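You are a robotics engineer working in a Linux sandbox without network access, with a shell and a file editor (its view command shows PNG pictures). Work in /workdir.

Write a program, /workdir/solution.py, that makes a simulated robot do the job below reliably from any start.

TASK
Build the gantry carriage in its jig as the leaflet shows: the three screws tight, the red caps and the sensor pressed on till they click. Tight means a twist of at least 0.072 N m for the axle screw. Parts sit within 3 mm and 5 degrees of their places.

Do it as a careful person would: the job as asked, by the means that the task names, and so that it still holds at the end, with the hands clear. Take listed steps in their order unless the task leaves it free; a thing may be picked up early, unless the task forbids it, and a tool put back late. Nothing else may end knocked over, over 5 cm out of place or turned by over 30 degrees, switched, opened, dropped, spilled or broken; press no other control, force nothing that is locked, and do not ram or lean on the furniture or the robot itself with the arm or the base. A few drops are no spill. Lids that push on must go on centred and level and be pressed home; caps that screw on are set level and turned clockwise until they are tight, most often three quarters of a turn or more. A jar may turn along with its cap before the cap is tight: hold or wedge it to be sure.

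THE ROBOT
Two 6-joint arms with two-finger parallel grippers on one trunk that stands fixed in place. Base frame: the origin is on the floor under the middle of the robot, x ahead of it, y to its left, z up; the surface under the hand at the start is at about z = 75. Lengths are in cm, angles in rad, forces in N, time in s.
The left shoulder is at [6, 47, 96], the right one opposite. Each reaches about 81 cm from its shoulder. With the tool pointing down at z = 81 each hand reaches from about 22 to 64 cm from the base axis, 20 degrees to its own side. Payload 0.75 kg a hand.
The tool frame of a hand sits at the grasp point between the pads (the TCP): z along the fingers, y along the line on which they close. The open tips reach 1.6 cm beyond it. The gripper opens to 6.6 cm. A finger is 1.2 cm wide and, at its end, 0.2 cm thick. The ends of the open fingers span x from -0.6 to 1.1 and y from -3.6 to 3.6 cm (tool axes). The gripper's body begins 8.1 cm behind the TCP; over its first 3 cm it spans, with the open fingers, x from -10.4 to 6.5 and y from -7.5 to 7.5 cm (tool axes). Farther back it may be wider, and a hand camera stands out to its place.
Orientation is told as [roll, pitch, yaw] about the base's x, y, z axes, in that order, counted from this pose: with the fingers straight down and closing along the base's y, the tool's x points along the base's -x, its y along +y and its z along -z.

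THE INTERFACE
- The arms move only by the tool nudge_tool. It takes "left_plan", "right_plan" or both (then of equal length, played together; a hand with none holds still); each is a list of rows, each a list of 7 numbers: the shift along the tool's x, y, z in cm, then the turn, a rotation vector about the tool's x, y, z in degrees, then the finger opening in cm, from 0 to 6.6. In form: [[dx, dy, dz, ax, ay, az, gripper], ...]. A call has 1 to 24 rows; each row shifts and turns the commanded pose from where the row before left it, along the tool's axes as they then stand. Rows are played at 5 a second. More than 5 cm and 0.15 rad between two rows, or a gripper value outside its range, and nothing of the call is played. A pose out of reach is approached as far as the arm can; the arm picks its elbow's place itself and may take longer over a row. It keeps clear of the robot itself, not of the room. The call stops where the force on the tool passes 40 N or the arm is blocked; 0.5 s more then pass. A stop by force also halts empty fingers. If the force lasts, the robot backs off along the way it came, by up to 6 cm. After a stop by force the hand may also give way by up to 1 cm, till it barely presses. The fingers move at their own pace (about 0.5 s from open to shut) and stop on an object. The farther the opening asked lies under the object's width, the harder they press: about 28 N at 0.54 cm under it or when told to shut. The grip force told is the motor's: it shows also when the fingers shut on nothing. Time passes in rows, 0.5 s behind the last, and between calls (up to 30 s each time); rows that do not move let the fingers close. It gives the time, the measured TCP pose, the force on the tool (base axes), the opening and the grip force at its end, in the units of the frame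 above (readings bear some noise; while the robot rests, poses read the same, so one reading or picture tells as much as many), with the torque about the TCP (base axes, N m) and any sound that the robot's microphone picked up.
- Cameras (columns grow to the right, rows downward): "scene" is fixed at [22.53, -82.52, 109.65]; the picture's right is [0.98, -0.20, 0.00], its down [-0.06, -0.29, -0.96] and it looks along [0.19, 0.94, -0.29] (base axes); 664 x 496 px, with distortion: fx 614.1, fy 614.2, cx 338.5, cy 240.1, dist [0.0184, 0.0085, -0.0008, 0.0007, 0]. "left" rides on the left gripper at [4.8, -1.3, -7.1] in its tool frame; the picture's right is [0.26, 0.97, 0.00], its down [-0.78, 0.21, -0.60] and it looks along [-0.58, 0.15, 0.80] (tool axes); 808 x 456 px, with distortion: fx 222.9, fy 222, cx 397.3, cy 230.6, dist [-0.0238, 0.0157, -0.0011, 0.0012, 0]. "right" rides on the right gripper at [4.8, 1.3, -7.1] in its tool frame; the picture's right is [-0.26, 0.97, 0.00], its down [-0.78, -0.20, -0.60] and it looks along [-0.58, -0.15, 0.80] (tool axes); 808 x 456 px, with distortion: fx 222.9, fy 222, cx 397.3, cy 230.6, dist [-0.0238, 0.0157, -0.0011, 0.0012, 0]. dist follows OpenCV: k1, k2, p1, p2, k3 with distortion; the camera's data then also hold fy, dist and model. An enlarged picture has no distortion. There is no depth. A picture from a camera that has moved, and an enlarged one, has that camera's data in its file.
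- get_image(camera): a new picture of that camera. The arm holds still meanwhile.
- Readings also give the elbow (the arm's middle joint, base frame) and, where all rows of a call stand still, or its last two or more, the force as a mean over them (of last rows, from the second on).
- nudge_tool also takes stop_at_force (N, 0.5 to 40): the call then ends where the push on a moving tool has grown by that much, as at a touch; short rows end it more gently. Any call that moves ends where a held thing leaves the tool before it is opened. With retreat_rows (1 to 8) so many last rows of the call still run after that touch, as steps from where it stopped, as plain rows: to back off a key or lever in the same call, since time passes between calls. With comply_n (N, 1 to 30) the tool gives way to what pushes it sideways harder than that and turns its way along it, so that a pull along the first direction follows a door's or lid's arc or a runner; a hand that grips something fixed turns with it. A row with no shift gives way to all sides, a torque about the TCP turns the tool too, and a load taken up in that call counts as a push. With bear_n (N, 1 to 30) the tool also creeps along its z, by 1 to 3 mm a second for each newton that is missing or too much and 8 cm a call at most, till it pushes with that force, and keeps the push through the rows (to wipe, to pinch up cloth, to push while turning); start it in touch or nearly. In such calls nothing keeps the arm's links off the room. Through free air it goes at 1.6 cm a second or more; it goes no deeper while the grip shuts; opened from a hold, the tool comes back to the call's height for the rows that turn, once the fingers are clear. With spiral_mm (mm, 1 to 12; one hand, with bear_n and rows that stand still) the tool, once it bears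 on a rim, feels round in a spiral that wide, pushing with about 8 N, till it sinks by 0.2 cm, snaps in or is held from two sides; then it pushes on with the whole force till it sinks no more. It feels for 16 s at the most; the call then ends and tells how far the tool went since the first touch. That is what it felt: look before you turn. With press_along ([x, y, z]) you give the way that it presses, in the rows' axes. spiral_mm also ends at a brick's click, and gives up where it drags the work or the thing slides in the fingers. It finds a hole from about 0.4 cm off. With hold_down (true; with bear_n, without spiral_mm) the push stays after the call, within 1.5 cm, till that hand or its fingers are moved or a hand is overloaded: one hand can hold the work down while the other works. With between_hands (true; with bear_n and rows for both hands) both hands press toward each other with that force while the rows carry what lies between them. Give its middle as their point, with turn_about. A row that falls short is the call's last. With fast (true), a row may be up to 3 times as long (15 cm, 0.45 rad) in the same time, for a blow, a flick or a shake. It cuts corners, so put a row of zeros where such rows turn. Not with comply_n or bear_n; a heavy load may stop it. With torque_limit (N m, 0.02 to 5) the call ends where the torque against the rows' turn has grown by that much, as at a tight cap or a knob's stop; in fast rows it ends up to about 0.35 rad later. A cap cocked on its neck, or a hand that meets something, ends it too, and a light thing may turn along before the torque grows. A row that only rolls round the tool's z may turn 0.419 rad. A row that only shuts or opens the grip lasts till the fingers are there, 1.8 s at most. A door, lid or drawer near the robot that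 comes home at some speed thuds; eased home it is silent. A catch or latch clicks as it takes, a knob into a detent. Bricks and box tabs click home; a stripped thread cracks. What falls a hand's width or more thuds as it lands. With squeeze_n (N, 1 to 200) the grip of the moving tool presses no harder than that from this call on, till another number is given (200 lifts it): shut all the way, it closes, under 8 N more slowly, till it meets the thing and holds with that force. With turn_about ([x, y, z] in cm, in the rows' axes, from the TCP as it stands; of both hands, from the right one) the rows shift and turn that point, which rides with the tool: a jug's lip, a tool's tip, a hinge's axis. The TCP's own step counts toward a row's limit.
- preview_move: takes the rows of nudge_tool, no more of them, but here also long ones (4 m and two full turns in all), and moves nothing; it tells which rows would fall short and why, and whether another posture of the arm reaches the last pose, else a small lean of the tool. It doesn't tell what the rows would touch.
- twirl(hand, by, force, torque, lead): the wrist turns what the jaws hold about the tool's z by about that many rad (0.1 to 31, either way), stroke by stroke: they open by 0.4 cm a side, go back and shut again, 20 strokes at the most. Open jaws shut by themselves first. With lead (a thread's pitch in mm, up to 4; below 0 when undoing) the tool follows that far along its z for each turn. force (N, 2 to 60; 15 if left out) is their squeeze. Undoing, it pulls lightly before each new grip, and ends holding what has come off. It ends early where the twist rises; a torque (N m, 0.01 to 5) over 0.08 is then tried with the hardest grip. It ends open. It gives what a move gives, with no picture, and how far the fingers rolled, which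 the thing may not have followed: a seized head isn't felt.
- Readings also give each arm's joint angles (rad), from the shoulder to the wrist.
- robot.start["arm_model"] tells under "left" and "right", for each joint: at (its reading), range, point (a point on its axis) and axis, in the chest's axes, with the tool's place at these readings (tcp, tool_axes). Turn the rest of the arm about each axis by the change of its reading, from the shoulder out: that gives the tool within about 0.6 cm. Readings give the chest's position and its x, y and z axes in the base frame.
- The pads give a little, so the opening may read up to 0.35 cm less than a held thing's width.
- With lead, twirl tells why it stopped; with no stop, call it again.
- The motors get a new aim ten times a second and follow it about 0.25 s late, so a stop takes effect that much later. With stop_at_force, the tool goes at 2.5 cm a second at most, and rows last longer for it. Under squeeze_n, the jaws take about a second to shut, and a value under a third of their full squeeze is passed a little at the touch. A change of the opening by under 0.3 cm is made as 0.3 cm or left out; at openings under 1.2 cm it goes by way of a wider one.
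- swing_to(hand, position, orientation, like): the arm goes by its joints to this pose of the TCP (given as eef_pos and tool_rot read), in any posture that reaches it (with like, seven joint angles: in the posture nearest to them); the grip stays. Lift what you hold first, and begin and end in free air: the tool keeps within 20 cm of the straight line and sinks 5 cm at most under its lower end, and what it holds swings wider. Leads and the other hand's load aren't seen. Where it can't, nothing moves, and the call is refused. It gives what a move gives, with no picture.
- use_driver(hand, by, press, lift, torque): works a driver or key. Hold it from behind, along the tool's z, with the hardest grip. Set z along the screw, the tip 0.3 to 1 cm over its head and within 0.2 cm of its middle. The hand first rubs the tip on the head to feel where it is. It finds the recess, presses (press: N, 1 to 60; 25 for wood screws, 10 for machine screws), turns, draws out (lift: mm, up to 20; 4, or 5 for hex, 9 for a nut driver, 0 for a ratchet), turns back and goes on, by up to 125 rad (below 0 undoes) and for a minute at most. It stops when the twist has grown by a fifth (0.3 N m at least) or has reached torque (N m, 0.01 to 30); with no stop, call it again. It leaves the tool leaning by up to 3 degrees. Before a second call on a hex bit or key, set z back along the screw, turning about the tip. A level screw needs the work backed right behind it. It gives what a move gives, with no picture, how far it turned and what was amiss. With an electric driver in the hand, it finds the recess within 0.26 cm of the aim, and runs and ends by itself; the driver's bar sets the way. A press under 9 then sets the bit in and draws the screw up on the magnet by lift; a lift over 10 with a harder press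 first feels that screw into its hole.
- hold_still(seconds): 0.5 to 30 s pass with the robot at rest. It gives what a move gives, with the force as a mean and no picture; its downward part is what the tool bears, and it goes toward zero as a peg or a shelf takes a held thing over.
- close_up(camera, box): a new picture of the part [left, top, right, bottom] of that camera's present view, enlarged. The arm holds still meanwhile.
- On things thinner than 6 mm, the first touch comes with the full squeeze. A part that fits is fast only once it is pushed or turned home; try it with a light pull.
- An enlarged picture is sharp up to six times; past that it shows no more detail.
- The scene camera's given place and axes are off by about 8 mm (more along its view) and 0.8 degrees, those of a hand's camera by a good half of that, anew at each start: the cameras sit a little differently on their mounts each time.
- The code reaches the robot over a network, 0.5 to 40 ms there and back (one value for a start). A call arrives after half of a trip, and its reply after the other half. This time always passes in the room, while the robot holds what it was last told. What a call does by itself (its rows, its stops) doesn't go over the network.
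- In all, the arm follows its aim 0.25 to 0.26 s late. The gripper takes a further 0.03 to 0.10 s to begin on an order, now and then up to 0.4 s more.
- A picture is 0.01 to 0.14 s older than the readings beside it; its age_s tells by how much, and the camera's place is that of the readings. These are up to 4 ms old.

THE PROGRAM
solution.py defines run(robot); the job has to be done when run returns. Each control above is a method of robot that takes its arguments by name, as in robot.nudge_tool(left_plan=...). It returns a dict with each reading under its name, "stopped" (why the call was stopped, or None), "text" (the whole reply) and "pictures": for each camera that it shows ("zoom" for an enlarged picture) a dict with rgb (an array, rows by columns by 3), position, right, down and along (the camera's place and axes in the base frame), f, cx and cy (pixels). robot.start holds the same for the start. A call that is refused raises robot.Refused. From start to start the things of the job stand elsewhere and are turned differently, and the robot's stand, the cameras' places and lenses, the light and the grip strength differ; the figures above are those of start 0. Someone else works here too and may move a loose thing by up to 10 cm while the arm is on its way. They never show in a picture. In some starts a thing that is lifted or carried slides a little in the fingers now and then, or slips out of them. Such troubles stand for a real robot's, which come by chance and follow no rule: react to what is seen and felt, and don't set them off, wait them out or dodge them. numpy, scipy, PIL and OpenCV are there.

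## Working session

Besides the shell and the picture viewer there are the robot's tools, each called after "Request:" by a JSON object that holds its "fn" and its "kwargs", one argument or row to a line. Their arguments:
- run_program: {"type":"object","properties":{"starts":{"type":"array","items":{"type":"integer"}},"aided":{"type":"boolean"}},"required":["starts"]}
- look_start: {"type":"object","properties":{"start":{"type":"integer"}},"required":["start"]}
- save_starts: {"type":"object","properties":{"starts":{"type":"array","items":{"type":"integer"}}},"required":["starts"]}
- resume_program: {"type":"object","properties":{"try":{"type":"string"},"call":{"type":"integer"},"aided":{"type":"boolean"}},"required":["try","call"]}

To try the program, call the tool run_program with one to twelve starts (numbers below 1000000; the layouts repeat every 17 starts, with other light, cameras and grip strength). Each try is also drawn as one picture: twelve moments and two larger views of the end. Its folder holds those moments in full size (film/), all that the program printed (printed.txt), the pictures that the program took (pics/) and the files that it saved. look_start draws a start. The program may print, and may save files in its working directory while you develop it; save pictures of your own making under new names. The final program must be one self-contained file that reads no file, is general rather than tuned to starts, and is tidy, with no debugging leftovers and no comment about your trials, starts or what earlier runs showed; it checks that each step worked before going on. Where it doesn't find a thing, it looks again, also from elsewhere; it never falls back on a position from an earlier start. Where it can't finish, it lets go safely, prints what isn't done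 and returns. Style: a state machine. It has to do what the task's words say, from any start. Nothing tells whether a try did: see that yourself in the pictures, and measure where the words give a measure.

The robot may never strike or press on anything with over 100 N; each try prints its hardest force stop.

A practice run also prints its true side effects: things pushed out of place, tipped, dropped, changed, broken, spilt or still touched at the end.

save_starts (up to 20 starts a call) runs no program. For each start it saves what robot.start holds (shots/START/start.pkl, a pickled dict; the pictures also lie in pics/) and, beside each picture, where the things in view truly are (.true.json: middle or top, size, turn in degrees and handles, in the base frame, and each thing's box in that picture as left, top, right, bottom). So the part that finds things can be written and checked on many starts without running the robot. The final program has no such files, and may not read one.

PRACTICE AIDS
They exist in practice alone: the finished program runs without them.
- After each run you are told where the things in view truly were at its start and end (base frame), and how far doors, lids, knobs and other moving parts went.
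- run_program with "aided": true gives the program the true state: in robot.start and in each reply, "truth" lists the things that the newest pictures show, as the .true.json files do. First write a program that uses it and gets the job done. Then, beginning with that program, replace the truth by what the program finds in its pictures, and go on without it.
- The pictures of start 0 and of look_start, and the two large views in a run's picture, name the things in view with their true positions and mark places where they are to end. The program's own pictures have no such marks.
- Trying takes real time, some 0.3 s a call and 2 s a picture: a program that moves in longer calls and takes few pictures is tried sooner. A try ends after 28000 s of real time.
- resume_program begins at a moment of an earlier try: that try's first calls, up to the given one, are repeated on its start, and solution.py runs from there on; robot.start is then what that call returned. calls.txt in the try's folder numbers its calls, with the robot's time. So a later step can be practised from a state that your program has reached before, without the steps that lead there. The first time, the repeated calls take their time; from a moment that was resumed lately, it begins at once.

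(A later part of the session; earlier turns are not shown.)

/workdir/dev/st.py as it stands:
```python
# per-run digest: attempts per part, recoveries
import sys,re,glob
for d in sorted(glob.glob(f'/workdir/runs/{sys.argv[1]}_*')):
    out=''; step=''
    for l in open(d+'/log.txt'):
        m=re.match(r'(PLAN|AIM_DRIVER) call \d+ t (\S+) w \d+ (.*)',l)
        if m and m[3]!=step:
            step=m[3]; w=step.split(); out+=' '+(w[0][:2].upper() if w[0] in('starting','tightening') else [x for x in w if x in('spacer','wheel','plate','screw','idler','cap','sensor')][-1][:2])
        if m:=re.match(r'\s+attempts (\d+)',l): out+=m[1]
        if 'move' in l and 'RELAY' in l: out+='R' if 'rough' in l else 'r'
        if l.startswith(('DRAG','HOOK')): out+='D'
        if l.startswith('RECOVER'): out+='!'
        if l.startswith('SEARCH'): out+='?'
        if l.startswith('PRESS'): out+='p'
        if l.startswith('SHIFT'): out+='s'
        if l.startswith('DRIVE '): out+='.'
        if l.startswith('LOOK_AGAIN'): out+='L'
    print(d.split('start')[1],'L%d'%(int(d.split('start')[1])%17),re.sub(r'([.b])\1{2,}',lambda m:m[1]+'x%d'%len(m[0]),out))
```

Request:
{"fn": "run_program", "kwargs": {
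  "starts": [255,256,260,262,263,265,269,271,275,276,278,281]
}}

```text
start 255: the program ran to its end; ended at 1081 s after 937 calls; force stops 0; side effects: none; picture: runs/070_start255/film.png
truly, at the start (base frame, cm): round spacer middle [55.0, -5.9, 75.5], turned -25.0 degrees; round spacer middle [23.6, 1.4, 75.5], turned 62.0 degrees; hexagon spacer middle [45.6, 23.0, 75.5], turned 127.0 degrees; round spacer middle [52.0, 10.8, 75.5], turned 9.0 degrees; round spacer middle [37.6, 21.7, 75.5], turned -128.0 degrees; hexagon spacer middle [37.7, 13.6, 75.5], turned -111.0 degrees; guide wheel middle [56.5, -0.2, 75.5], turned 72.0 degrees; guide wheel middle [54.6, 32.6, 75.5], turned 161.0 degrees; guide wheel middle [34.5, 42.1, 75.5], turned 52.0 degrees; tool plate middle [28.4, 22.1, 76.6], turned -91.0 degrees; belt idler middle [32.5, -26.4, 75.7], turned -123.0 degrees; belt idler middle [36.9, -11.9, 75.7], turned 161.0 degrees; axle screw middle [49.8, -12.3, 75.3], turned -17.0 degrees; axle screw middle [31.9, -10.8, 75.3], turned 104.0 degrees; axle screw middle [27.5, -23.9, 75.3], turned -41.0 degrees; idler cap middle [46.5, 16.9, 75.5], turned 5.0 degrees
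truly, at the end (base frame, cm): round spacer middle [43.1, -3.5, 76.9], turned -12.0 degrees; round spacer middle [43.1, 4.9, 79.0], turned -132.0 degrees; round spacer middle [43.1, 4.9, 76.9], turned -25.0 degrees; hexagon spacer middle [35.9, 0.8, 76.9], turned 151.0 degrees; guide wheel middle [35.9, 0.7, 77.9], turned -6.0 degrees; guide wheel middle [43.1, -3.5, 77.9], turned -103.0 degrees; guide wheel middle [43.1, 4.9, 77.9], turned 119.0 degrees; tool plate middle [39.6, 0.8, 81.0], turned -90.0 degrees; belt idler middle [37.6, 4.6, 81.1], turned 115.0 degrees; belt idler middle [37.6, -3.0, 81.1], turned -6.0 degrees; axle screw middle [43.1, -3.5, 79.8], turned 162.0 degrees; axle screw middle [35.9, 0.7, 79.8], turned 143.0 degrees; axle screw middle [43.1, 4.9, 79.8], turned -95.0 degrees; idler cap middle [37.6, 4.6, 82.4], turned -86.0 degrees; idler cap middle [37.6, -3.0, 82.4], turned -53.0 degrees; home sensor middle [43.4, 0.8, 81.3], turned 90.0 degrees
left 0 DONE calls 937 cpu 98 wall 2002 recov 0 | way [[37.0, -3.0, 91.0], [29.0, -45.0, 103.0], [29.0, -45.0, 103.0]] 3.5

start 256: the program ran to its end; ended at 1022 s after 895 calls; force stops 0; side effects: none; picture: runs/070_start256/film.png
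truly, at the start (base frame, cm): round spacer middle [56.6, -11.3, 75.5], turned -157.0 degrees; round spacer middle [48.6, 5.7, 75.5], turned -23.0 degrees; hexagon spacer middle [26.3, 7.6, 75.5], turned -156.0 degrees; round spacer middle [44.8, 8.4, 75.5], turned -116.0 degrees; round spacer middle [57.2, 21.8, 75.5], turned 110.0 degrees; hexagon spacer middle [23.3, 32.0, 75.5], turned 80.0 degrees; guide wheel middle [43.5, 17.9, 75.5], turned 2.0 degrees; guide wheel middle [47.1, 33.9, 75.5], turned 137.0 degrees; guide wheel middle [46.7, 26.5, 75.5], turned 69.0 degrees; tool plate middle [28.1, 19.3, 76.6], turned 100.0 degrees; belt idler middle [50.4, -6.6, 75.7], turned 178.0 degrees; belt idler middle [36.7, -23.1, 75.7], turned 5.0 degrees; axle screw middle [24.9, -8.2, 75.3], turned 51.0 degrees; axle screw middle [35.2, -27.6, 75.3], turned -51.0 degrees; axle screw middle [22.2, -25.2, 75.3], turned -165.0 degrees; idler cap middle [32.5, -31.6, 75.5], turned -165.0 degrees
truly, at the end (base frame, cm): round spacer middle [43.1, -8.4, 76.9], turned -170.0 degrees; hexagon spacer middle [35.9, -4.2, 76.9], turned -31.0 degrees; guide wheel middle [35.9, -4.2, 77.9], turned 179.0 degrees; guide wheel middle [43.1, -8.4, 77.9], turned -123.0 degrees; tool plate middle [39.5, -4.2, 81.0], turned -90.0 degrees; belt idler middle [37.6, -8.0, 81.1], turned -96.0 degrees; belt idler middle [37.5, -0.4, 81.1], turned -94.0 degrees; axle screw middle [43.1, -8.4, 79.8], turned 157.0 degrees; axle screw middle [43.1, 0.0, 79.8], turned 159.0 degrees; axle screw middle [35.9, -4.2, 79.8], turned -49.0 degrees; idler cap middle [37.5, -0.4, 82.4], turned -17.0 degrees; idler cap middle [37.5, -8.0, 82.4], turned 6.0 degrees; home sensor middle [43.3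, -4.2, 81.3], turned 90.0 degrees; cross screwdriver middle [51.5, -33.3, 85.1], turned -90.0 degrees; electric cross screwdriver middle [51.5, -25.1, 90.9], turned -90.0 degrees
left 0 DONE calls 895 cpu 81 wall 1905 recov 0 | way [[38.0, -8.0, 90.0], [29.0, -45.0, 103.0], [29.0, -45.0, 103.0]] 3.5

start 260: the program ran to its end; ended at 1056 s after 912 calls; force stops 0; side effects: none; picture: runs/070_start260/film.png
truly, at the start (base frame, cm): round spacer middle [54.5, 9.9, 75.5], turned -172.0 degrees; round spacer middle [38.7, 24.0, 75.5], turned 127.0 degrees; hexagon spacer middle [54.7, 28.6, 75.5], turned -93.0 degrees; round spacer middle [33.0, 23.4, 75.5], turned 75.0 degrees; round spacer middle [45.5, 48.4, 75.5], turned 26.0 degrees; hexagon spacer middle [60.6, 11.1, 75.5], turned -15.0 degrees; guide wheel middle [54.6, 22.1, 75.5], turned 176.0 degrees; guide wheel middle [54.6, 41.7, 75.5], turned 96.0 degrees; guide wheel middle [61.6, 46.2, 75.5], turned -10.0 degrees; tool plate middle [43.2, 33.9, 76.6], turned 22.0 degrees; belt idler middle [37.3, -0.9, 75.7], turned 73.0 degrees; belt idler middle [42.3, -2.9, 75.7], turned 56.0 degrees; axle screw middle [38.8, -23.8, 75.3], turned 98.0 degrees; axle screw middle [34.2, -17.0, 75.3], turned 122.0 degrees; axle screw middle [32.0, 13.7, 75.3], turned 82.0 degrees; idler cap middle [27.2, 7.5, 75.5], turned -118.0 degrees
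truly, at the end (base frame, cm): round spacer middle [48.1, 6.5, 76.9], turned -95.0 degrees; hexagon spacer middle [40.9, 10.7, 76.9], turned -90.0 degrees; round spacer middle [48.1, 15.0, 76.9], turned -67.0 degrees; guide wheel middle [48.1, 6.6, 77.9], turned 5.0 degrees; guide wheel middle [48.1, 15.0, 77.9], turned 134.0 degrees; guide wheel middle [40.9, 10.8, 77.9], turned -6.0 degrees; tool plate middle [44.5, 10.8, 81.0], turned -90.0 degrees; belt idler middle [42.5, 14.6, 81.1], turned -31.0 degrees; belt idler middle [42.5, 7.0, 81.1], turned 138.0 degrees; axle screw middle [40.9, 10.8, 79.8], turned 180.0 degrees; axle screw middle [48.1, 6.6, 79.8], turned 164.0 degrees; axle screw middle [48.1, 15.0, 79.8], turned -47.0 degrees; idler cap middle [42.5, 14.5, 82.4], turned -55.0 degrees; idler cap middle [42.5, 6.9, 82.4], turned 78.0 degrees; home sensor middle [48.3, 10.8, 81.3], turned 91.0 degrees; cross screwdriver middle [56.5, -18.3, 85.1], turned -90.0 degrees
left 0 DONE calls 912 cpu 81 wall 1901 recov 0 | way [[29.0, -45.0, 106.0], [29.0, -45.0, 103.0], [29.0, -45.0, 103.0]] 3.5

start 262: the program ran to its end; ended at 1116 s after 999 calls; force stops 0; side effects: none; picture: runs/070_start262/film.png
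truly, at the start (base frame, cm): round spacer middle [27.1, 2.2, 75.5], turned 119.0 degrees; round spacer middle [56.4, 29.0, 75.5], turned -1.0 degrees; hexagon spacer middle [52.9, 12.8, 75.5], turned -88.0 degrees; round spacer middle [56.9, 33.7, 75.5], turned -107.0 degrees; round spacer middle [48.8, 34.8, 75.5], turned -19.0 degrees; hexagon spacer middle [48.2, -4.6, 75.5], turned 109.0 degrees; guide wheel middle [52.4, 23.4, 75.5], turned 45.0 degrees; guide wheel middle [55.8, -8.0, 75.5], turned -102.0 degrees; guide wheel middle [39.8, 35.1, 75.5], turned 111.0 degrees; tool plate middle [35.1, 22.2, 76.6], turned -98.0 degrees; belt idler middle [28.1, 10.6, 75.7], turned 122.0 degrees; belt idler middle [50.1, -10.5, 75.7], turned 78.0 degrees; axle screw middle [57.2, 7.6, 75.3], turned -50.0 degrees; axle screw middle [28.7, -11.0, 75.3], turned -27.0 degrees; axle screw middle [40.6, -32.4, 75.3], turned 95.0 degrees; idler cap middle [23.5, 3.5, 75.5], turned 110.0 degrees
truly, at the end (base frame, cm): round spacer middle [43.1, -3.4, 76.9], turned -59.0 degrees; round spacer middle [43.1, -3.4, 79.0], turned -158.0 degrees; hexagon spacer middle [35.9, 0.8, 76.9], turned -30.0 degrees; guide wheel middle [43.1, -3.4, 77.9], turned 143.0 degrees; guide wheel middle [35.9, 0.9, 77.9], turned -107.0 degrees; guide wheel middle [43.1, 5.0, 77.9], turned -173.0 degrees; tool plate middle [39.5, 0.9, 81.0], turned -90.0 degrees; belt idler middle [28.1, 10.6, 75.7], turned 122.0 degrees; belt idler middle [50.1, -10.5, 75.7], turned 78.0 degrees; axle screw middle [43.1, 5.0, 80.3], turned 46.0 degrees; axle screw middle [43.1, -3.4, 80.3], turned -114.0 degrees; axle screw middle [42.5, -2.3, 80.5], turned 147.0 degrees; idler cap middle [23.5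, 3.5, 75.5], turned 110.0 degrees; idler cap middle [36.4, -23.3, 75.5], turned 18.0 degrees; home sensor middle [52.9, -0.2, 75.8], turned -173.0 degrees; cross screwdriver middle [51.5, -28.3, 85.1], turned -90.0 degrees
left 11 DONE calls 999 cpu 83 wall 1706 recov 1 | way [[29.0, -45.0, 106.0], [29.0, -45.0, 103.0], [29.0, -45.0, 103.0]] 3.5

start 263: the program ran to its end; ended at 1084 s after 954 calls; force stops 0; side effects: none; picture: runs/070_start263/film.png
truly, at the start (base frame, cm): round spacer middle [29.4, -11.7, 75.5], turned 11.0 degrees; round spacer middle [43.1, 35.2, 75.5], turned -116.0 degrees; hexagon spacer middle [35.4, 6.4, 75.5], turned 164.0 degrees; round spacer middle [60.3, -3.8, 75.5], turned -175.0 degrees; round spacer middle [64.5, -14.8, 75.5], turned -86.0 degrees; hexagon spacer middle [59.3, -10.9, 75.5], turned -143.0 degrees; guide wheel middle [44.8, 9.9, 75.5], turned -140.0 degrees; guide wheel middle [52.5, 18.8, 75.5], turned -91.0 degrees; guide wheel middle [54.9, 5.8, 75.5], turned 24.0 degrees; tool plate middle [38.1, 24.1, 76.6], turned 167.0 degrees; belt idler middle [38.8, -31.6, 75.7], turned -49.0 degrees; belt idler middle [43.0, -20.0, 75.7], turned -130.0 degrees; axle screw middle [30.3, 8.3, 75.3], turned 179.0 degrees; axle screw middle [30.0, 2.6, 75.3], turned 171.0 degrees; axle screw middle [37.4, -16.7, 75.3], turned -161.0 degrees; idler cap middle [57.3, -14.8, 75.5], turned 92.0 degrees
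truly, at the end (base frame, cm): round spacer middle [48.0, -8.5, 76.9], turned 24.0 degrees; hexagon spacer middle [40.9, -4.2, 76.9], turned 150.0 degrees; hexagon spacer middle [40.9, -4.2, 79.0], turned -150.0 degrees; guide wheel middle [48.1, -0.1, 77.9], turned 152.0 degrees; guide wheel middle [48.1, -8.5, 77.9], turned 171.0 degrees; guide wheel middle [40.9, -4.2, 77.9], turned 4.0 degrees; tool plate middle [44.5, -4.2, 81.0], turned -90.0 degrees; belt idler middle [42.5, -0.4, 81.1], turned -177.0 degrees; belt idler middle [42.5, -8.0, 81.1], turned 126.0 degrees; axle screw middle [48.1, -0.1, 79.8], turned -4.0 degrees; axle screw middle [48.1, -8.5, 79.8], turned 159.0 degrees; axle screw middle [40.9, -4.2, 79.8], turned 19.0 degrees; idler cap middle [42.5, -8.0, 82.4], turned 123.0 degrees; idler cap middle [42.5, -0.4, 82.4], turned 148.0 degrees; home sensor middle [48.3, -4.2, 81.3], turned 90.0 degrees; electric cross screwdriver middle [56.2, -24.8, 90.9], turned -89.0 degrees
left 0 DONE calls 954 cpu 80 wall 2085 recov 1 | way [[43.0, -9.0, 90.0], [29.0, -45.0, 103.0], [29.0, -45.0, 103.0]] 3.5

start 265: the program ran to its end; ended at 1036 s after 883 calls; force stops 0; side effects: none; picture: runs/070_start265/film.png
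truly, at the start (base frame, cm): round spacer middle [30.5, -19.4, 75.5], turned -173.0 degrees; round spacer middle [46.3, -20.9, 75.5], turned 128.0 degrees; hexagon spacer middle [53.6, -2.8, 75.5], turned -168.0 degrees; round spacer middle [23.5, -12.6, 75.5], turned -91.0 degrees; round spacer middle [28.0, -9.8, 75.5], turned -39.0 degrees; hexagon spacer middle [27.3, 25.7, 75.5], turned 47.0 degrees; guide wheel middle [41.2, 2.1, 75.5], turned -31.0 degrees; guide wheel middle [51.0, 4.7, 75.5], turned 80.0 degrees; guide wheel middle [41.5, 17.6, 75.5], turned -72.0 degrees; tool plate middle [29.6, 9.9, 76.6], turned -99.0 degrees; belt idler middle [25.1, -19.6, 75.7], turned 82.0 degrees; axle screw middle [32.1, -9.8, 75.7], turned -164.0 degrees; axle screw middle [56.2, -10.6, 75.3], turned 131.0 degrees; axle screw middle [41.3, -41.4, 75.3], turned -37.0 degrees; idler cap middle [37.3, -30.8, 75.5], turned -15.0 degrees; idler cap middle [52.7, -17.9, 75.5], turned 117.0 degrees
truly, at the end (base frame, cm): hexagon spacer middle [35.9, -9.2, 79.0], turned -150.0 degrees; round spacer middle [43.1, -13.4, 79.0], turned -114.0 degrees; hexagon spacer middle [35.9, -9.2, 76.9], turned -151.0 degrees; guide wheel middle [43.1, -5.0, 77.9], turned -11.0 degrees; guide wheel middle [43.0, -13.5, 77.9], turned -11.0 degrees; guide wheel middle [35.9, -9.2, 77.9], turned 73.0 degrees; tool plate middle [39.5, -9.2, 81.0], turned -90.0 degrees; belt idler middle [37.5, -13.0, 81.1], turned 98.0 degrees; belt idler middle [37.5, -5.4, 81.1], turned -25.0 degrees; axle screw middle [35.9, -9.2, 79.8], turned -44.0 degrees; axle screw middle [43.1, -5.0, 79.8], turned 180.0 degrees; axle screw middle [43.1, -13.4, 79.8], turned 126.0 degrees; idler cap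 middle [37.5, -5.4, 82.4], turned -69.0 degrees; idler cap middle [37.5, -13.0, 82.4], turned 79.0 degrees; home sensor middle [43.3, -9.2, 81.3], turned 89.0 degrees
left 0 DONE calls 883 cpu 82 wall 1872 recov 0 | way [[37.0, -12.0, 89.0], [29.0, -45.0, 103.0], [29.0, -45.0, 103.0]] 3.5

start 269: the program ran to its end; ended at 1075 s after 939 calls; force stops 0; side effects: none; picture: runs/070_start269/film.png
truly, at the start (base frame, cm): round spacer middle [31.7, -13.9, 75.5], turned 30.0 degrees; round spacer middle [48.6, -1.1, 75.5], turned -112.0 degrees; hexagon spacer middle [46.3, 18.2, 75.5], turned 47.0 degrees; round spacer middle [50.3, 19.2, 75.5], turned 103.0 degrees; round spacer middle [54.3, 10.5, 75.5], turned 167.0 degrees; hexagon spacer middle [22.7, 1.2, 75.5], turned 2.0 degrees; guide wheel middle [28.5, 5.9, 75.5], turned -80.0 degrees; guide wheel middle [39.8, 26.0, 75.5], turned -176.0 degrees; guide wheel middle [29.5, 34.2, 75.5], turned 67.0 degrees; tool plate middle [28.8, 21.3, 76.6], turned -101.0 degrees; belt idler middle [52.7, 5.5, 75.7], turned 11.0 degrees; belt idler middle [37.1, -19.5, 75.7], turned -152.0 degrees; axle screw middle [56.9, -1.6, 75.3], turned 74.0 degrees; axle screw middle [49.1, -9.0, 75.3], turned 126.0 degrees; axle screw middle [31.3, -25.8, 75.3], turned 101.0 degrees; idler cap middle [21.3, -32.1, 75.5], turned 138.0 degrees
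truly, at the end (base frame, cm): round spacer middle [43.2, -3.4, 76.9], turned -118.0 degrees; guide wheel middle [43.2, -3.4, 77.9], turned 141.0 degrees; guide wheel middle [36.0, 0.8, 77.9], turned -99.0 degrees; guide wheel middle [43.2, 5.0, 77.9], turned 154.0 degrees; tool plate middle [39.6, 0.8, 81.0], turned -90.0 degrees; belt idler middle [37.6, -3.0, 81.1], turned -37.0 degrees; belt idler middle [37.6, 4.7, 81.1], turned 28.0 degrees; axle screw middle [43.1, -3.4, 79.8], turned 152.0 degrees; axle screw middle [35.9, 0.8, 79.8], turned 33.0 degrees; axle screw middle [43.1, 5.0, 79.8], turned 72.0 degrees; idler cap middle [37.6, -3.0, 82.4], turned -44.0 degrees; idler cap middle [37.6, 4.6, 82.4], turned 136.0 degrees; home sensor middle [43.4, 0.8, 81.3], turned 91.0 degrees; cross screwdriver middle [51.5, -28.3, 85.1], turned -90.0 degrees
left 0 DONE calls 939 cpu 85 wall 1964 recov 0 | way [[38.0, -2.0, 90.0], [29.0, -45.0, 103.0], [29.0, -45.0, 103.0]] 3.5

start 271: the program ran to its end; ended at 1169 s after 976 calls; force stops 0; side effects: none; picture: runs/070_start271/film.png
truly, at the start (base frame, cm): round spacer middle [47.5, 34.3, 75.5], turned -3.0 degrees; round spacer middle [41.5, 32.1, 75.5], turned -117.0 degrees; hexagon spacer middle [57.6, 23.7, 75.5], turned -85.0 degrees; round spacer middle [55.5, 32.9, 75.5], turned 65.0 degrees; round spacer middle [30.5, 36.2, 75.5], turned 46.0 degrees; hexagon spacer middle [53.2, 20.9, 75.5], turned -128.0 degrees; guide wheel middle [28.9, 13.8, 75.5], turned -173.0 degrees; guide wheel middle [57.5, 4.5, 75.5], turned -122.0 degrees; guide wheel middle [46.7, 18.4, 75.5], turned -160.0 degrees; tool plate middle [30.7, 24.7, 76.6], turned -91.0 degrees; belt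 idler middle [29.0, -31.0, 75.7], turned -83.0 degrees; belt idler middle [26.4, 3.2, 75.7], turned -69.0 degrees; axle screw middle [29.9, -10.5, 75.3], turned -41.0 degrees; axle screw middle [31.8, -18.2, 75.3], turned 83.0 degrees; axle screw middle [62.8, -3.7, 75.3], turned 88.0 degrees; idler cap middle [41.3, -26.8, 75.5], turned -132.0 degrees
truly, at the end (base frame, cm): round spacer middle [48.2, 9.9, 76.9], turned -165.0 degrees; round spacer middle [48.1, 1.6, 76.9], turned 69.0 degrees; hexagon spacer middle [40.9, 5.8, 76.9], turned 90.0 degrees; guide wheel middle [48.2, 9.9, 77.9], turned -35.0 degrees; guide wheel middle [40.9, 5.8, 77.9], turned 162.0 degrees; guide wheel middle [48.1, 1.6, 77.9], turned -39.0 degrees; tool plate middle [44.5, 5.8, 81.0], turned -90.0 degrees; belt idler middle [42.6, 2.0, 81.1], turned 139.0 degrees; belt idler middle [42.6, 9.5, 81.1], turned 82.0 degrees; axle screw middle [40.9, 5.8, 79.8], turned 15.0 degrees; axle screw middle [48.1, 1.6, 79.8], turned 69.0 degrees; axle screw middle [48.1, 10.0, 79.8], turned -157.0 degrees; idler cap middle [42.6, 9.6, 82.4], turned 48.0 degrees; idler cap middle [42.5, 2.0, 82.4], turned -77.0 degrees; home sensor middle [48.3, 5.8, 81.3], turned 90.0 degrees; cross screwdriver middle [56.5, -23.3, 85.1], turned -90.0 degrees
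left 0 DONE calls 976 cpu 88 wall 1983 recov 0 | way [[43.0, 1.0, 90.0], [29.0, -45.0, 103.0], [29.0, -45.0, 103.0]] 3.5

start 275: the program ran to its end; ended at 1229 s after 1052 calls; force stops 0; side effects: none; picture: runs/070_start275/film.png
truly, at the start (base frame, cm): round spacer middle [41.9, -12.4, 75.5], turned -148.0 degrees; round spacer middle [50.8, 17.1, 75.5], turned 27.0 degrees; hexagon spacer middle [63.4, 15.4, 75.5], turned -120.0 degrees; round spacer middle [55.9, -5.3, 75.5], turned -27.0 degrees; round spacer middle [36.8, 34.9, 75.5], turned -85.0 degrees; hexagon spacer middle [61.6, 26.4, 75.5], turned 136.0 degrees; guide wheel middle [61.3, -7.4, 75.5], turned -99.0 degrees; guide wheel middle [60.2, 34.3, 75.5], turned 3.0 degrees; guide wheel middle [60.3, 10.2, 75.5], turned 166.0 degrees; tool plate middle [40.2, 25.1, 76.6], turned -176.0 degrees; belt idler middle [35.2, -27.6, 75.7], turned 113.0 degrees; belt idler middle [60.7, 2.8, 75.7], turned -113.0 degrees; axle screw middle [31.1, 8.4, 75.3], turned -103.0 degrees; axle screw middle [37.1, -13.0, 75.3], turned -38.0 degrees; axle screw middle [42.2, -17.0, 75.3], turned 132.0 degrees; idler cap middle [51.0, -10.2, 75.5], turned 49.0 degrees
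truly, at the end (base frame, cm): round spacer middle [48.1, 1.6, 76.9], turned 120.0 degrees; round spacer middle [48.1, 10.0, 76.9], turned 10.0 degrees; hexagon spacer middle [40.9, 5.8, 76.9], turned 150.0 degrees; guide wheel middle [40.9, 5.8, 77.9], turned 172.0 degrees; guide wheel middle [48.2, 10.0, 77.9], turned -30.0 degrees; guide wheel middle [48.1, 1.6, 77.9], turned 81.0 degrees; tool plate middle [44.5, 5.8, 81.0], turned -90.0 degrees; belt idler middle [42.5, 2.1, 81.1], turned -31.0 degrees; belt idler middle [42.5, 9.6, 81.1], turned -145.0 degrees; axle screw middle [48.1, 10.0, 79.8], turned -87.0 degrees; axle screw middle [48.1, 1.6, 79.8], turned 118.0 degrees; axle screw middle [40.9, 5.8, 79.8], turned 69.0 degrees; idler cap middle [42.5, 2.0, 82.4], turned 116.0 degrees; idler cap middle [42.5, 9.6, 82.4], turned 32.0 degrees; home sensor middle [48.3, 5.8, 81.3], turned 90.0 degrees; cross screwdriver middle [56.5, -23.3, 85.1], turned -90.0 degrees
left 0 DONE calls 1052 cpu 87 wall 2098 recov 1 | way [[43.0, 2.0, 90.0], [29.0, -45.0, 103.0], [29.0, -45.0, 103.0]] 3.5

start 276: the program ran to its end; ended at 1082 s after 946 calls; force stops 0; side effects: none; picture: runs/070_start276/film.png
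truly, at the start (base frame, cm): round spacer middle [56.0, 21.5, 75.5], turned 177.0 degrees; round spacer middle [58.3, 42.2, 75.5], turned -107.0 degrees; hexagon spacer middle [44.5, 22.0, 75.5], turned -97.0 degrees; round spacer middle [44.5, -6.2, 75.5], turned 132.0 degrees; round spacer middle [57.3, -3.7, 75.5], turned 3.0 degrees; hexagon spacer middle [60.5, 15.5, 75.5], turned 151.0 degrees; guide wheel middle [48.6, 36.4, 75.5], turned 68.0 degrees; guide wheel middle [58.5, 8.7, 75.5], turned -23.0 degrees; guide wheel middle [35.9, 42.3, 75.5], turned 124.0 degrees; tool plate middle [32.4, 27.2, 76.6], turned -111.0 degrees; belt idler middle [31.7, 12.9, 75.7], turned -14.0 degrees; belt idler middle [28.4, -4.6, 75.7], turned -25.0 degrees; axle screw middle [53.8, -6.3, 75.3], turned -5.0 degrees; axle screw middle [43.2, -24.9, 75.3], turned 144.0 degrees; axle screw middle [45.2, -5.0, 75.4], turned -166.0 degrees; idler cap middle [57.6, 0.9, 75.5], turned 9.0 degrees
truly, at the end (base frame, cm): round spacer middle [48.1, 1.6, 76.9], turned 96.0 degrees; round spacer middle [48.2, 10.0, 76.9], turned -85.0 degrees; hexagon spacer middle [40.9, 5.8, 76.9], turned -30.0 degrees; round spacer middle [48.2, 10.0, 79.0], turned -57.0 degrees; guide wheel middle [48.2, 10.0, 77.9], turned -69.0 degrees; guide wheel middle [40.9, 5.8, 77.9], turned -99.0 degrees; guide wheel middle [48.1, 1.6, 77.9], turned -129.0 degrees; tool plate middle [44.5, 5.8, 81.0], turned -90.0 degrees; belt idler middle [42.5, 9.6, 81.1], turned -42.0 degrees; belt idler middle [42.5, 2.0, 81.1], turned -9.0 degrees; axle screw middle [40.9, 5.8, 79.8], turned 108.0 degrees; axle screw middle [48.1, 10.0, 79.8], turned -66.0 degrees; axle screw middle [48.1, 1.6,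 79.8], turned -146.0 degrees; idler cap middle [42.5, 9.6, 82.4], turned -160.0 degrees; idler cap middle [42.5, 2.0, 82.4], turned 24.0 degrees; home sensor middle [48.3, 5.8, 81.3], turned 90.0 degrees
left 0 DONE calls 946 cpu 91 wall 1933 recov 0 | way [[42.0, 1.0, 90.0], [29.0, -45.0, 103.0], [29.0, -45.0, 103.0]] 3.5

start 278: the program ran to its end; ended at 1522 s after 1335 calls; force stops 0; side effects: none; picture: runs/070_start278/film.png
truly, at the start (base frame, cm): round spacer middle [30.0, -1.2, 75.5], turned 79.0 degrees; round spacer middle [30.8, -7.9, 75.5], turned -163.0 degrees; hexagon spacer middle [60.8, 8.9, 75.5], turned -99.0 degrees; round spacer middle [37.6, -21.5, 75.5], turned -153.0 degrees; round spacer middle [53.1, 5.7, 75.5], turned 127.0 degrees; hexagon spacer middle [49.7, 35.9, 75.5], turned 32.0 degrees; guide wheel middle [41.7, 32.3, 75.5], turned 21.0 degrees; guide wheel middle [62.5, 15.7, 75.5], turned -15.0 degrees; guide wheel middle [54.6, 28.6, 75.5], turned 142.0 degrees; tool plate middle [36.4, 17.3, 76.6], turned 60.0 degrees; belt idler middle [40.3, -36.2, 75.7], turned -120.0 degrees; belt idler middle [38.9, -30.4, 75.7], turned -173.0 degrees; axle screw middle [54.6, -12.1, 75.3], turned 52.0 degrees; axle screw middle [59.2, -13.1, 75.3], turned 23.0 degrees; axle screw middle [61.6, -0.4, 75.3], turned -38.0 degrees; idler cap middle [56.7, -7.3, 75.5], turned 163.0 degrees
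truly, at the end (base frame, cm): round spacer middle [48.0, 0.0, 76.9], turned -164.0 degrees; hexagon spacer middle [40.8, -4.2, 79.0], turned -151.0 degrees; hexagon spacer middle [40.8, -4.2, 76.9], turned -150.0 degrees; guide wheel middle [48.0, 0.0, 77.9], turned -172.0 degrees; guide wheel middle [40.8, -4.2, 77.9], turned -100.0 degrees; guide wheel middle [48.1, -8.4, 77.9], turned 48.0 degrees; tool plate middle [44.5, -4.2, 81.0], turned -90.0 degrees; belt idler middle [40.3, -36.2, 75.7], turned -120.0 degrees; belt idler middle [31.1, -27.0, 75.7], turned -175.0 degrees; axle screw middle [48.0, -8.4, 80.3], turned -23.0 degrees; axle screw middle [34.0, 4.1, 75.8], turned 70.0 degrees; axle screw middle [48.1, 0.0, 80.3], turned 74.0 degrees; idler cap middle [56.7, -7.3, 75.5], turned 163.0 degrees; idler cap middle [27.2, -11.1, 75.5], turned -127.0 degrees; home sensor middle [31.5, -16.5, 75.8], turned 109.0 degrees; cross screwdriver middle [56.5, -33.3, 85.1], turned -90.0 degrees
left 11 DONE calls 1335 cpu 166 wall 2123 recov 17 | way [[29.0, -45.0, 106.0], [29.0, -45.0, 103.0], [29.0, -45.0, 103.0]] 3.5

start 281: the program ran to its end; ended at 1189 s after 1056 calls; force stops 0; side effects: none; picture: runs/070_start281/film.png
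truly, at the start (base frame, cm): round spacer middle [27.1, -9.5, 75.5], turned 35.0 degrees; round spacer middle [43.2, 15.3, 75.5], turned 42.0 degrees; hexagon spacer middle [55.1, -5.0, 75.5], turned 140.0 degrees; round spacer middle [55.9, -12.9, 75.5], turned 166.0 degrees; round spacer middle [54.8, 4.1, 75.5], turned -93.0 degrees; hexagon spacer middle [50.9, -16.2, 75.5], turned 3.0 degrees; guide wheel middle [45.7, 5.2, 75.5], turned 12.0 degrees; guide wheel middle [29.1, 2.0, 75.5], turned 137.0 degrees; guide wheel middle [50.2, 19.9, 75.5], turned -154.0 degrees; tool plate middle [30.9, 15.0, 76.6], turned 49.0 degrees; belt idler middle [33.9, -47.1, 75.7], turned -85.0 degrees; belt idler middle [32.4, -28.5, 75.7], turned -35.0 degrees; axle screw middle [50.5, -9.9, 75.3], turned -4.0 degrees; axle screw middle [39.7, -25.5, 75.3], turned -15.0 degrees; axle screw middle [48.1, -2.6, 75.3], turned -39.0 degrees; idler cap middle [28.8, -39.4, 75.5], turned 125.0 degrees
truly, at the end (base frame, cm): guide wheel middle [43.0, -13.4, 77.9], turned -84.0 degrees; guide wheel middle [35.8, -9.2, 77.9], turned 89.0 degrees; tool plate middle [39.4, -9.3, 81.0], turned -90.0 degrees; belt idler middle [37.4, -5.5, 81.1], turned 48.0 degrees; belt idler middle [37.4, -13.1, 81.1], turned -5.0 degrees; axle screw middle [35.9, -9.2, 79.8], turned 19.0 degrees; axle screw middle [43.1, -13.5, 79.8], turned 160.0 degrees; axle screw middle [43.1, -5.0, 79.8], turned 155.0 degrees; idler cap middle [37.4, -5.5, 82.4], turned -118.0 degrees; idler cap middle [37.4, -13.1, 82.4], turned 61.0 degrees; home sensor middle [43.2, -9.3, 81.3], turned 90.0 degrees; cross screwdriver middle [51.5, -38.3, 85.1], turned -90.0 degrees; electric cross screwdriver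 middle [51.7, -30.2, 90.9], turned -90.0 degrees; way bar (green end pushed in: it drives in; red: o middle [51.1, -30.1, 85.9], slid to 0.5 (shut -0.5, open 0.5); electric cross screwdriver shaft middle [51.5, -30.0, 80.5], turned to -6999.5 degrees (shut 0.0, open 360.0)
truly, parts that move: way bar (green end pushed in: it drives in; red: o slides from -5 (shut) to 5 (open) mm: 5 at the start, 5 to 5 on the way, 5 at the end; electric cross screwdriver shaft turns from 0 (shut) to 360 (open) degrees: -6999.5 at the start, -6999.5 to -6999.5 on the way, -6999.5 at the end
left 0 DONE calls 1056 cpu 107 wall 2170 recov 3 | way [[37.0, -12.0, 89.0], [29.0, -45.0, 103.0], [29.0, -45.0, 103.0]] 3.5
```

```bash
cd /workdir; python3 dev/st.py 070; n=$(grep -n "axle screw in the front post" runs/070_start262/log.txt | head -1 | cut -d: -f1); sed -n "$n,\$p" runs/070_start262/log.txt | grep -v "  way \|identify\|pic #" | cut -c1-170 | head -70
```

```text
255 L0  sp1 sp1 sp1 wh1 wh1 wh1 sp1 sp1 sp1 pl scrr1 sc1 scr1 TI. TI. TI. id4 id1 serr1 ca1p ca1p
256 L1  sp1 sp1 sp1 wh1 wh2 wh1 sp1 sp2 sp1 pl sc1 scr1 scr1 TI. TI. TI. id1 id1 ser3 ca1p ca1
260 L5  sp1 sp1 sp1 wh1 wh1 wh1 sp1p sp1 sp1 pl sc1 sc1 sc?1 TI. TI. TI. id1 id1 serr4 ca1 ca1
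262 L7  sp1 sp1 sp1 wh2 wh1 wh2 sp1 sp1 sp1 pl sc1 sc1LLLL!r5 sc?????
263 L8  sp!1 sp1 sp1 wh1 wh1 wh1 sp2 sp1 sp1 pl sc1 sc1 scr1 TI. TI. TI. id1 id1 ser5 ca1p ca1p
265 L10 R sp1 sp1 sp1 wh1 wh1 wh1 sp1 sp1 sp1L pl sc1 scr1 scr1 TI. TI. TI. id1 id1 ser1 ca1p ca1
269 L14 R sp1 sp3 sp1 wh1 wh2 wh2 sp1 sp2 sp1 pl sc1 sc1 scr1 TI. TI. TI. id1 id1 serr2 ca1 ca1p
271 L16 D?R sp1 sp1 sp1 wh1 wh1 wh1 sp1 sp1 sp1 pl sc1 sc1 sc1 TI. TI. TI. id1 id1 serr1 ca1 ca1
275 L3 R!?D sp1 sp3 sp1 wh1 wh1 wh1 sp1 sp1 sp1 pl sc1 sc1 scr1 TI. TI. TI. id1 id1 ser1 ca4 ca1
276 L4 R sp1 sp1 sp1 wh1 wh1 wh1 sp1 sp1 sp1 pl scr1 scr1 scr1 TI. TI. TI. id1 id1 ser3 ca1 ca1
278 L6 R sp2 sp1 sp1 wh1 wh2 wh1 sp1 sp1 sp3 pls scr1 scr1 scr1LLLL!r!!!!!!!r!!!!r!r!!!!rr
281 L9 RR!R!RR!? sp1 sp1 sp1 wh1 wh1 wh1 sp1 sp1 sp1 pl sc1 sc1 scr1 TI. TI. TI. id1 id1 ser2 ca1 ca1
PLAN call 632 t 749.7 w 1264 axle screw in the front post
    no move for []
SEARCH call 632 t 749.7 w 1264 
parts [0, 0, 0, 0, 0, 2, 2, 1]
NEXT_STEP call 719 t 841.6 w 1362 
PLAN call 719 t 841.6 w 1362 axle screw in the front post
    no move for []
SEARCH call 719 t 841.6 w 1362 
parts [0, 0, 0, 0, 0, 2, 2, 1]
NEXT_STEP call 813 t 933.8 w 1474 
PLAN call 813 t 933.8 w 1474 axle screw in the front post
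    no move for []
SEARCH call 813 t 933.8 w 1474 
parts [0, 0, 0, 0, 0, 2, 2, 1]
NEXT_STEP call 902 t 1019.1 w 1589 
PLAN call 902 t 1019.1 w 1589 axle screw in the front post
    no move for []
SEARCH call 902 t 1019.1 w 1589 
parts [0, 0, 0, 0, 0, 2, 2, 1]
NEXT_STEP call 992 t 1108.5 w 1700 
PLAN call 992 t 1108.5 w 1700 axle screw in the front post
    no move for []
SEARCH call 992 t 1108.5 w 1700 
```

```bash
cd /workdir; n=$(grep -n "axle screw in the" runs/070_start278/log.txt | head -1 | cut -d: -f1); sed -n "$n,\$p" runs/070_start278/log.txt | grep  "^PLAN\|move\|^axle\|^SEARCH\|gripped\|!!\|parts\|^HOOK\|confirmed\|felt" | cut -c1-150 | head -130
```

```text
PLAN call 523 t 607.0 w 944 axle screw in the rear left post
    move right axle screw RELAY  9.9 [ 39.86 -26.2   75.23] [28.11 -0.68 75.23] tilts [3, 3]
    felt -0.25 [1.13 0.86 2.52]
    gripped 0.81 [-0.02 -0.15  2.41]
PLAN call 553 t 643.2 w 989 axle screw in the rear left post
    move left axle screw FIT  3.6 [28.17 -0.74 75.23] [48.31  0.07 79.51] tilts [33, 45]
    felt -0.00 [ 1.37 -1.88  0.03]
    gripped 0.81 [-0.38  1.79  0.58]
    unmoved 0.97
PLAN call 590 t 688.6 w 1076 axle screw in the rear right post
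    move right axle screw RELAY  10.8 [ 55.69 -12.21  75.23] [28.11  0.68 75.23] tilts [13, 13]
    felt -0.16 [2.38 1.6  1.56]
    gripped 0.78 [ 0.1  -1.01  1.14]
PLAN call 622 t 728.6 w 1124 axle screw in the rear right post
    move right axle screw FIT  3.1 [28.49  1.07 75.23] [48.28 -8.33 79.51] tilts [38, 40]
    felt -0.02 [-0.32  0.54  0.18]
    gripped 0.81 [ 2.49 -2.88  0.18]
    unmoved 0.94
PLAN call 657 t 764.9 w 1215 axle screw in the front post
    move right axle screw RELAY  13.7 [ 59.08 -13.09  75.23] [27.82  0.39 75.23] tilts [22, 22]
PLAN call 661 t 773.1 w 1224 axle screw in the front post
    move right axle screw FIT  7.1 [ 59.82 -13.48  75.23] [41.1  -4.09 79.51] tilts [28, 50]
    felt -0.10 [ 1.52 -0.57  0.98]
    gripped 0.78 [-0.96 -1.87  1.78]
    unmoved 0.96
axle screw in the front post: the axle screw is not in its place
PLAN call 722 t 837.4 w 1333 axle screw in the front post
    move left axle screw RELAY  9.3 [33.82  5.39 75.23] [28.11  0.68 75.23] tilts [3, 3]
PLAN call 728 t 851.2 w 1347 axle screw in the front post
    move left axle screw FIT  4.5 [34.97  3.62 75.23] [41.1  -4.09 79.51] tilts [23, 55]
    felt -0.34 [ 3.19 -3.28  3.37]
    gripped 0.81 [-1.14  0.12  0.5 ]
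axle screw in the front post: the axle screw does not sit between the fingers
PLAN call 758 t 877.3 w 1378 axle screw in the front post
    move left axle screw FIT  6.9 [35.38  3.37 75.23] [41.1  -4.09 79.51] tilts [23, 55]
    felt -0.33 [ 1.04 -2.42  3.32]
    gripped 0.78 [-0.29 -0.37  0.59]
axle screw in the front post: the axle screw does not sit between the fingers
PLAN call 784 t 900.0 w 1407 axle screw in the front post
    move left axle screw FIT  8.2 [35.59  3.74 75.23] [41.1  -4.09 79.51] tilts [48, 30]
PLAN call 789 t 905.1 w 1419 axle screw in the front post
    move left axle screw FIT  8.6 [35.59  3.74 75.23] [41.1  -4.09 79.51] tilts [33, 45]
PLAN call 794 t 915.8 w 1431 axle screw in the front post
    move left axle screw FIT  3.5 [35.29  5.43 75.23] [41.1  -4.09 79.51] tilts [33, 45]
    felt -0.29 [ 1.25 -2.01  2.89]
    gripped 0.78 [ 0.19 -1.29  0.43]
axle screw in the front post: the axle screw does not sit between the fingers
PLAN call 824 t 948.6 w 1467 axle screw in the front post
    move right axle screw FIT  5.7 [34.79  5.9  75.23] [41.1  -4.09 79.51] tilts [23, 55]
PLAN call 830 t 960.0 w 1478 axle screw in the front post
    move right axle screw FIT  5.1 [35.01  5.23 75.23] [41.1  -4.09 79.51] tilts [23, 55]
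    felt -0.24 [0.44 1.61 2.43]
    gripped 0.78 [ 0.73 -2.02  0.56]
axle screw in the front post: the axle screw does not sit between the fingers
PLAN call 858 t 984.3 w 1512 axle screw in the front post
    move left axle screw FIT  5.0 [35.44  5.14 75.23] [41.1  -4.09 79.51] tilts [48, 30]
PLAN call 864 t 996.4 w 1525 axle screw in the front post
    move left axle screw FIT  3.5 [33.6   4.08 75.23] [41.1  -4.09 79.51] tilts [38, 40]
PLAN call 873 t 1009.3 w 1541 axle screw in the front post
    move right axle screw FIT  6.5 [34.74  5.28 75.23] [41.1  -4.09 79.51] tilts [23, 55]
    felt -0.22 [1.36 2.21 2.21]
    gripped 0.78 [-0.45  1.67  0.86]
axle screw in the front post: the axle screw does not sit between the fingers
PLAN call 906 t 1045.5 w 1586 axle screw in the front post
    move left axle screw FIT  6.1 [35.33  5.33 75.23] [41.1  -4.09 79.51] tilts [43, 35]
PLAN call 912 t 1057.2 w 1599 axle screw in the front post
    move right axle screw FIT  6.0 [33.46  5.56 75.23] [41.1  -4.09 79.51] tilts [23, 55]
    felt -0.23 [0.15 1.54 2.31]
    gripped 0.81 [-0.99 -1.2   1.23]
axle screw in the front post: the axle screw does not sit between the fingers
PLAN call 944 t 1093.1 w 1639 axle screw in the front post
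    move right axle screw FIT  9.0 [34.06  5.52 75.23] [41.1  -4.09 79.51] tilts [23, 55]
    felt -0.22 [0.78 4.25 2.22]
    gripped 0.81 [ 4.87 -2.15  0.91]
axle screw in the front post: the axle screw does not sit between the fingers
PLAN call 975 t 1120.7 w 1677 axle screw in the front post
    move right axle screw FIT  7.0 [34.53  5.48 75.23] [41.1  -4.09 79.51] tilts [38, 40]
PLAN call 980 t 1128.2 w 1686 axle screw in the front post
    move left axle screw RELAY  9.5 [34.15  5.37 75.23] [28.11  0.68 75.23] tilts [3, 3]
PLAN call 986 t 1141.1 w 1700 axle screw in the front post
    move left axle screw FIT  6.0 [34.77  3.42 75.23] [41.1  -4.09 79.51] tilts [23, 55]
    felt -0.32 [ 1.16 -3.27  3.18]
    gripped 0.81 [1.28 1.9  0.82]
axle screw in the front post: the axle screw does not sit between the fingers
PLAN call 1014 t 1166.0 w 1730 axle screw in the front post
    move left axle screw FIT  9.8 [35.19  3.25 75.23] [41.1  -4.09 79.51] tilts [28, 50]
PLAN call 1022 t 1177.3 w 1746 axle screw in the front post
    move left axle screw FIT  3.7 [33.37  3.64 75.23] [41.1  -4.09 79.51] tilts [33, 45]
    felt -0.28 [ 0.84 -1.16  2.85]
    gripped 0.78 [1.   1.18 0.34]
axle screw in the front post: the axle screw does not sit between the fingers
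PLAN call 1049 t 1203.4 w 1780 axle screw in the front post
    move left axle screw FIT  5.5 [33.44  3.56 75.23] [41.1  -4.09 79.51] tilts [48, 30]
PLAN call 1053 t 1205.8 w 1786 axle screw in the front post
    move left axle screw FIT  7.1 [34.9   5.15 75.23] [41.1  -4.09 79.51] tilts [38, 40]
PLAN call 1057 t 1211.4 w 1794 axle screw in the front post
    move right axle screw FIT  3.9 [35.33  4.61 75.23] [41.1  -4.09 79.51] tilts [38, 40]
    felt -0.21 [ 2.49 -0.42  2.11]
    gripped 0.78 [-1.64 -1.28  0.11]
axle screw in the front post: the axle screw does not sit between the fingers
PLAN call 1091 t 1247.6 w 1833 axle screw in the front post
    move right axle screw FIT  6.4 [35.66  3.95 75.23] [41.1  -4.09 79.51] tilts [23, 55]
    felt -0.23 [1.26 2.31 2.26]
    gripped 0.81 [-0.14 -0.06  0.78]
axle screw in the front post: the axle screw does not sit between the fingers
PLAN call 1121 t 1272.5 w 1861 axle screw in the front post
    move left axle screw RELAY  9.6 [35.47  3.46 75.23] [28.11  0.68 75.23] tilts [3, 3]
PLAN call 1128 t 1287.9 w 1875 axle screw in the front post
    move left axle screw FIT  5.9 [33.16  4.14 75.23] [41.1  -4.09 79.51] tilts [23, 55]
    felt -0.31 [ 0.98 -1.63  3.08]
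    gripped 0.78 [-0.22  0.59  0.71]
axle screw in the front post: the axle screw does not sit between the fingers
PLAN call 1156 t 1312.9 w 1904 axle screw in the front post
    move left axle screw RELAY  10.1 [33.09  4.01 75.23] [28.11  0.68 75.23] tilts [8, 8]
PLAN call 1162 t 1322.0 w 1916 axle screw in the front post
    move left axle screw FIT  6.6 [35.14  5.24 75.23] [41.1  -4.09 79.51] tilts [38, 40]
PLAN call 1169 t 1331.1 w 1927 axle screw in the front post
    move left axle screw FIT  9.1 [35.24  3.77 75.23] [41.1  -4.09 79.51] tilts [23, 55]
PLAN call 1173 t 1337.6 w 1935 axle screw in the front post
    move right axle screw FIT  8.2 [34.88  5.3  75.23] [41.1  -4.09 79.51] tilts [33, 45]
PLAN call 1180 t 1353.8 w 1950 axle screw in the front post
    move right axle screw FIT  6.7 [35.57  4.19 75.23] [41.1  -4.09 79.51] tilts [38, 40]
PLAN call 1186 t 1360.0 w 1960 axle screw in the front post
    move right axle screw FIT  3.2 [35.45  4.05 75.23] [41.1  -4.09 79.51] tilts [38, 40]
PLAN call 1191 t 1363.2 w 1966 axle screw in the front post
    move right axle screw FIT  5.3 [35.53  3.97 75.23] [41.1  -4.09 79.51] tilts [23, 55]
    felt -0.23 [-0.    1.59  2.27]
    gripped 0.78 [-0.88  1.32  0.88]
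axle screw in the front post: the axle screw does not sit between the fingers
PLAN call 1219 t 1387.6 w 1995 axle screw in the front post
```

```bash
cd /workdir; a=$(grep -n "axle screw in the rear right post" runs/070_start262/log.txt | head -1 | cut -d: -f1); b=$(grep -n "axle screw in the front post" runs/070_start262/log.txt | head -1 | cut -d: -f1); sed -n "$a,${b}p" runs/070_start262/log.txt | grep -v "  way \|identify" | cut -c1-130 | sed -n '22,100p'
```

```text
    gripped 0.78 [-1.96 -2.41  0.86]
      pic #145
    held 0.85 [ 0.29 -0.22 -0.89] [2.1  1.59 0.48]
FIT call 500 t 600.6 w 888 
      pic #146
    held 0.97 [-0.22 -0.02  1.25] [-1.78 -0.53  0.4 ]
    unmoved 0.32
      pic #147
    support 0.95 [0.73 0.05 1.04] [ 0.03 -0.07 -0.2 ]
      step [ 2.1  -1.66  0.89] [ 0.25  0.22 -0.22] None [-5.9 -3.3  3.7]
      step [0.88 0.49 0.25] [ 0.03  0.12 -0.43] None [-1.  -0.1 -0.7]
      wobble [-0.38 -0.07 -0.28] [-0.26 -0.02  0.22] [-5.5 -5.   6.2]
      wobble [-0.56 -1.08 -3.46] [-0.59  0.27 -0.06] [-5.4 -4.8  7.9]
    attempts 1 stays above 1.4594567606731346
INSPECT call 511 t 619.5 w 948 
      pic #148
    support 0.94 [0.12 0.26 1.03] [ 0.12 -0.07 -0.34]
      pic #149
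    head 0.46 [ 0.07 -0.   -0.46]
LOOK_AGAIN call 514 t 620.2 w 951 
INSPECT call 517 t 627.6 w 956 
      pic #150
    support 0.94 [-0.07 -0.58  0.43] [ 0.15  0.02 -0.37]
      pic #151
    head 0.39 [-0.07 -0.07 -0.08]
LOOK_AGAIN call 520 t 628.4 w 959 
INSPECT call 522 t 633.2 w 962 
      pic #152
    support 0.97 [-0.19 -0.04  0.05] [ 0.05 -0.28 -0.35]
      pic #153
    head 0.35 [-0.08  0.07 -0.26]
LOOK_AGAIN call 525 t 633.9 w 965 
INSPECT call 528 t 641.5 w 970 
      pic #154
    support 0.93 [ 0.7  -0.6   0.68] [ 0.06 -0.07 -0.49]
      pic #155
    head 0.42 [ 0.    0.   -0.36]
LOOK_AGAIN call 531 t 642.3 w 973 
axle screw in the rear right post: the axle screw is not in its place
RECOVER call 531 t 642.3 w 973 
      pic #156
NEXT_STEP call 536 t 646.4 w 977 
PLAN call 536 t 646.4 w 977 axle screw in the rear right post
    move right axle screw RELAY  9.5 [ 29.33 -10.72  75.26] [ 28.11 -12.18  75.26] tilts [7, 7]
APPROACH call 536 t 646.4 w 979 
      pic #157
      pic #158
    edges 0.55 [ 0.13 -0.12  0.14]
    located 0.98 [-1.6   0.07  0.  ]
      step [-0.75 -1.67 -2.91] [ 0.22  0.25 -0.21] None [0.5 0.6 1.7]
      pic #159
    edges 0.68 [-0.14  0.08  0.2 ]
    located 0.97 [ 0.03 -0.17  0.2 ]
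PICK call 543 t 656.1 w 990 
      step [-1.05 -1.76 -3.85] [0.31 0.41 0.09] None [-0.5  0.3  1.8]
      step [ 0.38  0.39 -0.25] [0.23 0.42 0.32] None [ 1.9  4.2 -0.5]
      step [0.04 1.27 3.68] [0.47 0.55 0.04] 5 [-1.3  0.1  2.2]
      step [-0.06  1.12 -2.09] [ 0.32  0.59 -0.01] 5 [-2.3 -3.3 11.8]
    felt -0.13 [-0.06  1.12  1.34]
      step [-0.45  1.29 -0.24] [ 0.25 -0.11 -0.17] 0 [-1.4 -1.6 -1.9]
      step [-1.25  1.13 -0.41] [ 0.02 -0.04 -0.15] 0 [ 2.2  2.6 -2.8]
      step [-1.78  1.47 -0.41] [0.14 0.1  0.34] 0 [ 0.4 -0.3 -1.8]
      step [-0.91  1.59 -0.35] [ 0.35 -0.3   0.34] 0 [ 2.5  2.7 -1.4]
      step [ 0.01  1.09 -0.44] [ 0.2  -0.26 -0.16] 1.0003555984905272 [-2.7 -5.3  5.5]
    gripped 0.78 [-0.07  0.75  2.3 ]
      pic #160
    held 0.88 [-0.07  0.48 -0.47] [-0.92 -0.72 -2.44]
SET_DOWN call 556 t 666.0 w 1000 
      step [0.06 1.18 1.16] [ 0.2  -0.63  0.1 ] 0 [-3.1 -4.4  2. ]
      step [-0.5   0.72  0.03] [-0.3  -0.21  0.3 ] 5 [2.  0.6 2.9]
      step [0.82 1.88 5.23] [ 0.29 -0.3   0.33] 5 [-1.3 -2.9  1.5]
      step [ 0.68  1.78 -1.62] [ 0.39 -0.24  0.1 ] 5 [-5.  -6.8 14.3]
      step [ 0.58  1.58 -2.4 ] [ 0.39 -0.24  0.1 ] 5 [-3.2 -5.  13.4]
NEXT_STEP call 566 t 678.2 w 1013 
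PLAN call 566 t 678.2 w 1013 axle screw in the rear right post
    move right axle screw FIT  3.2 [ 28.   -12.33  75.26] [42.91 -3.35 79.54] tilts [38, 40]
APPROACH call 566 t 678.2 w 1013 
      pic #161
      pic #162
```

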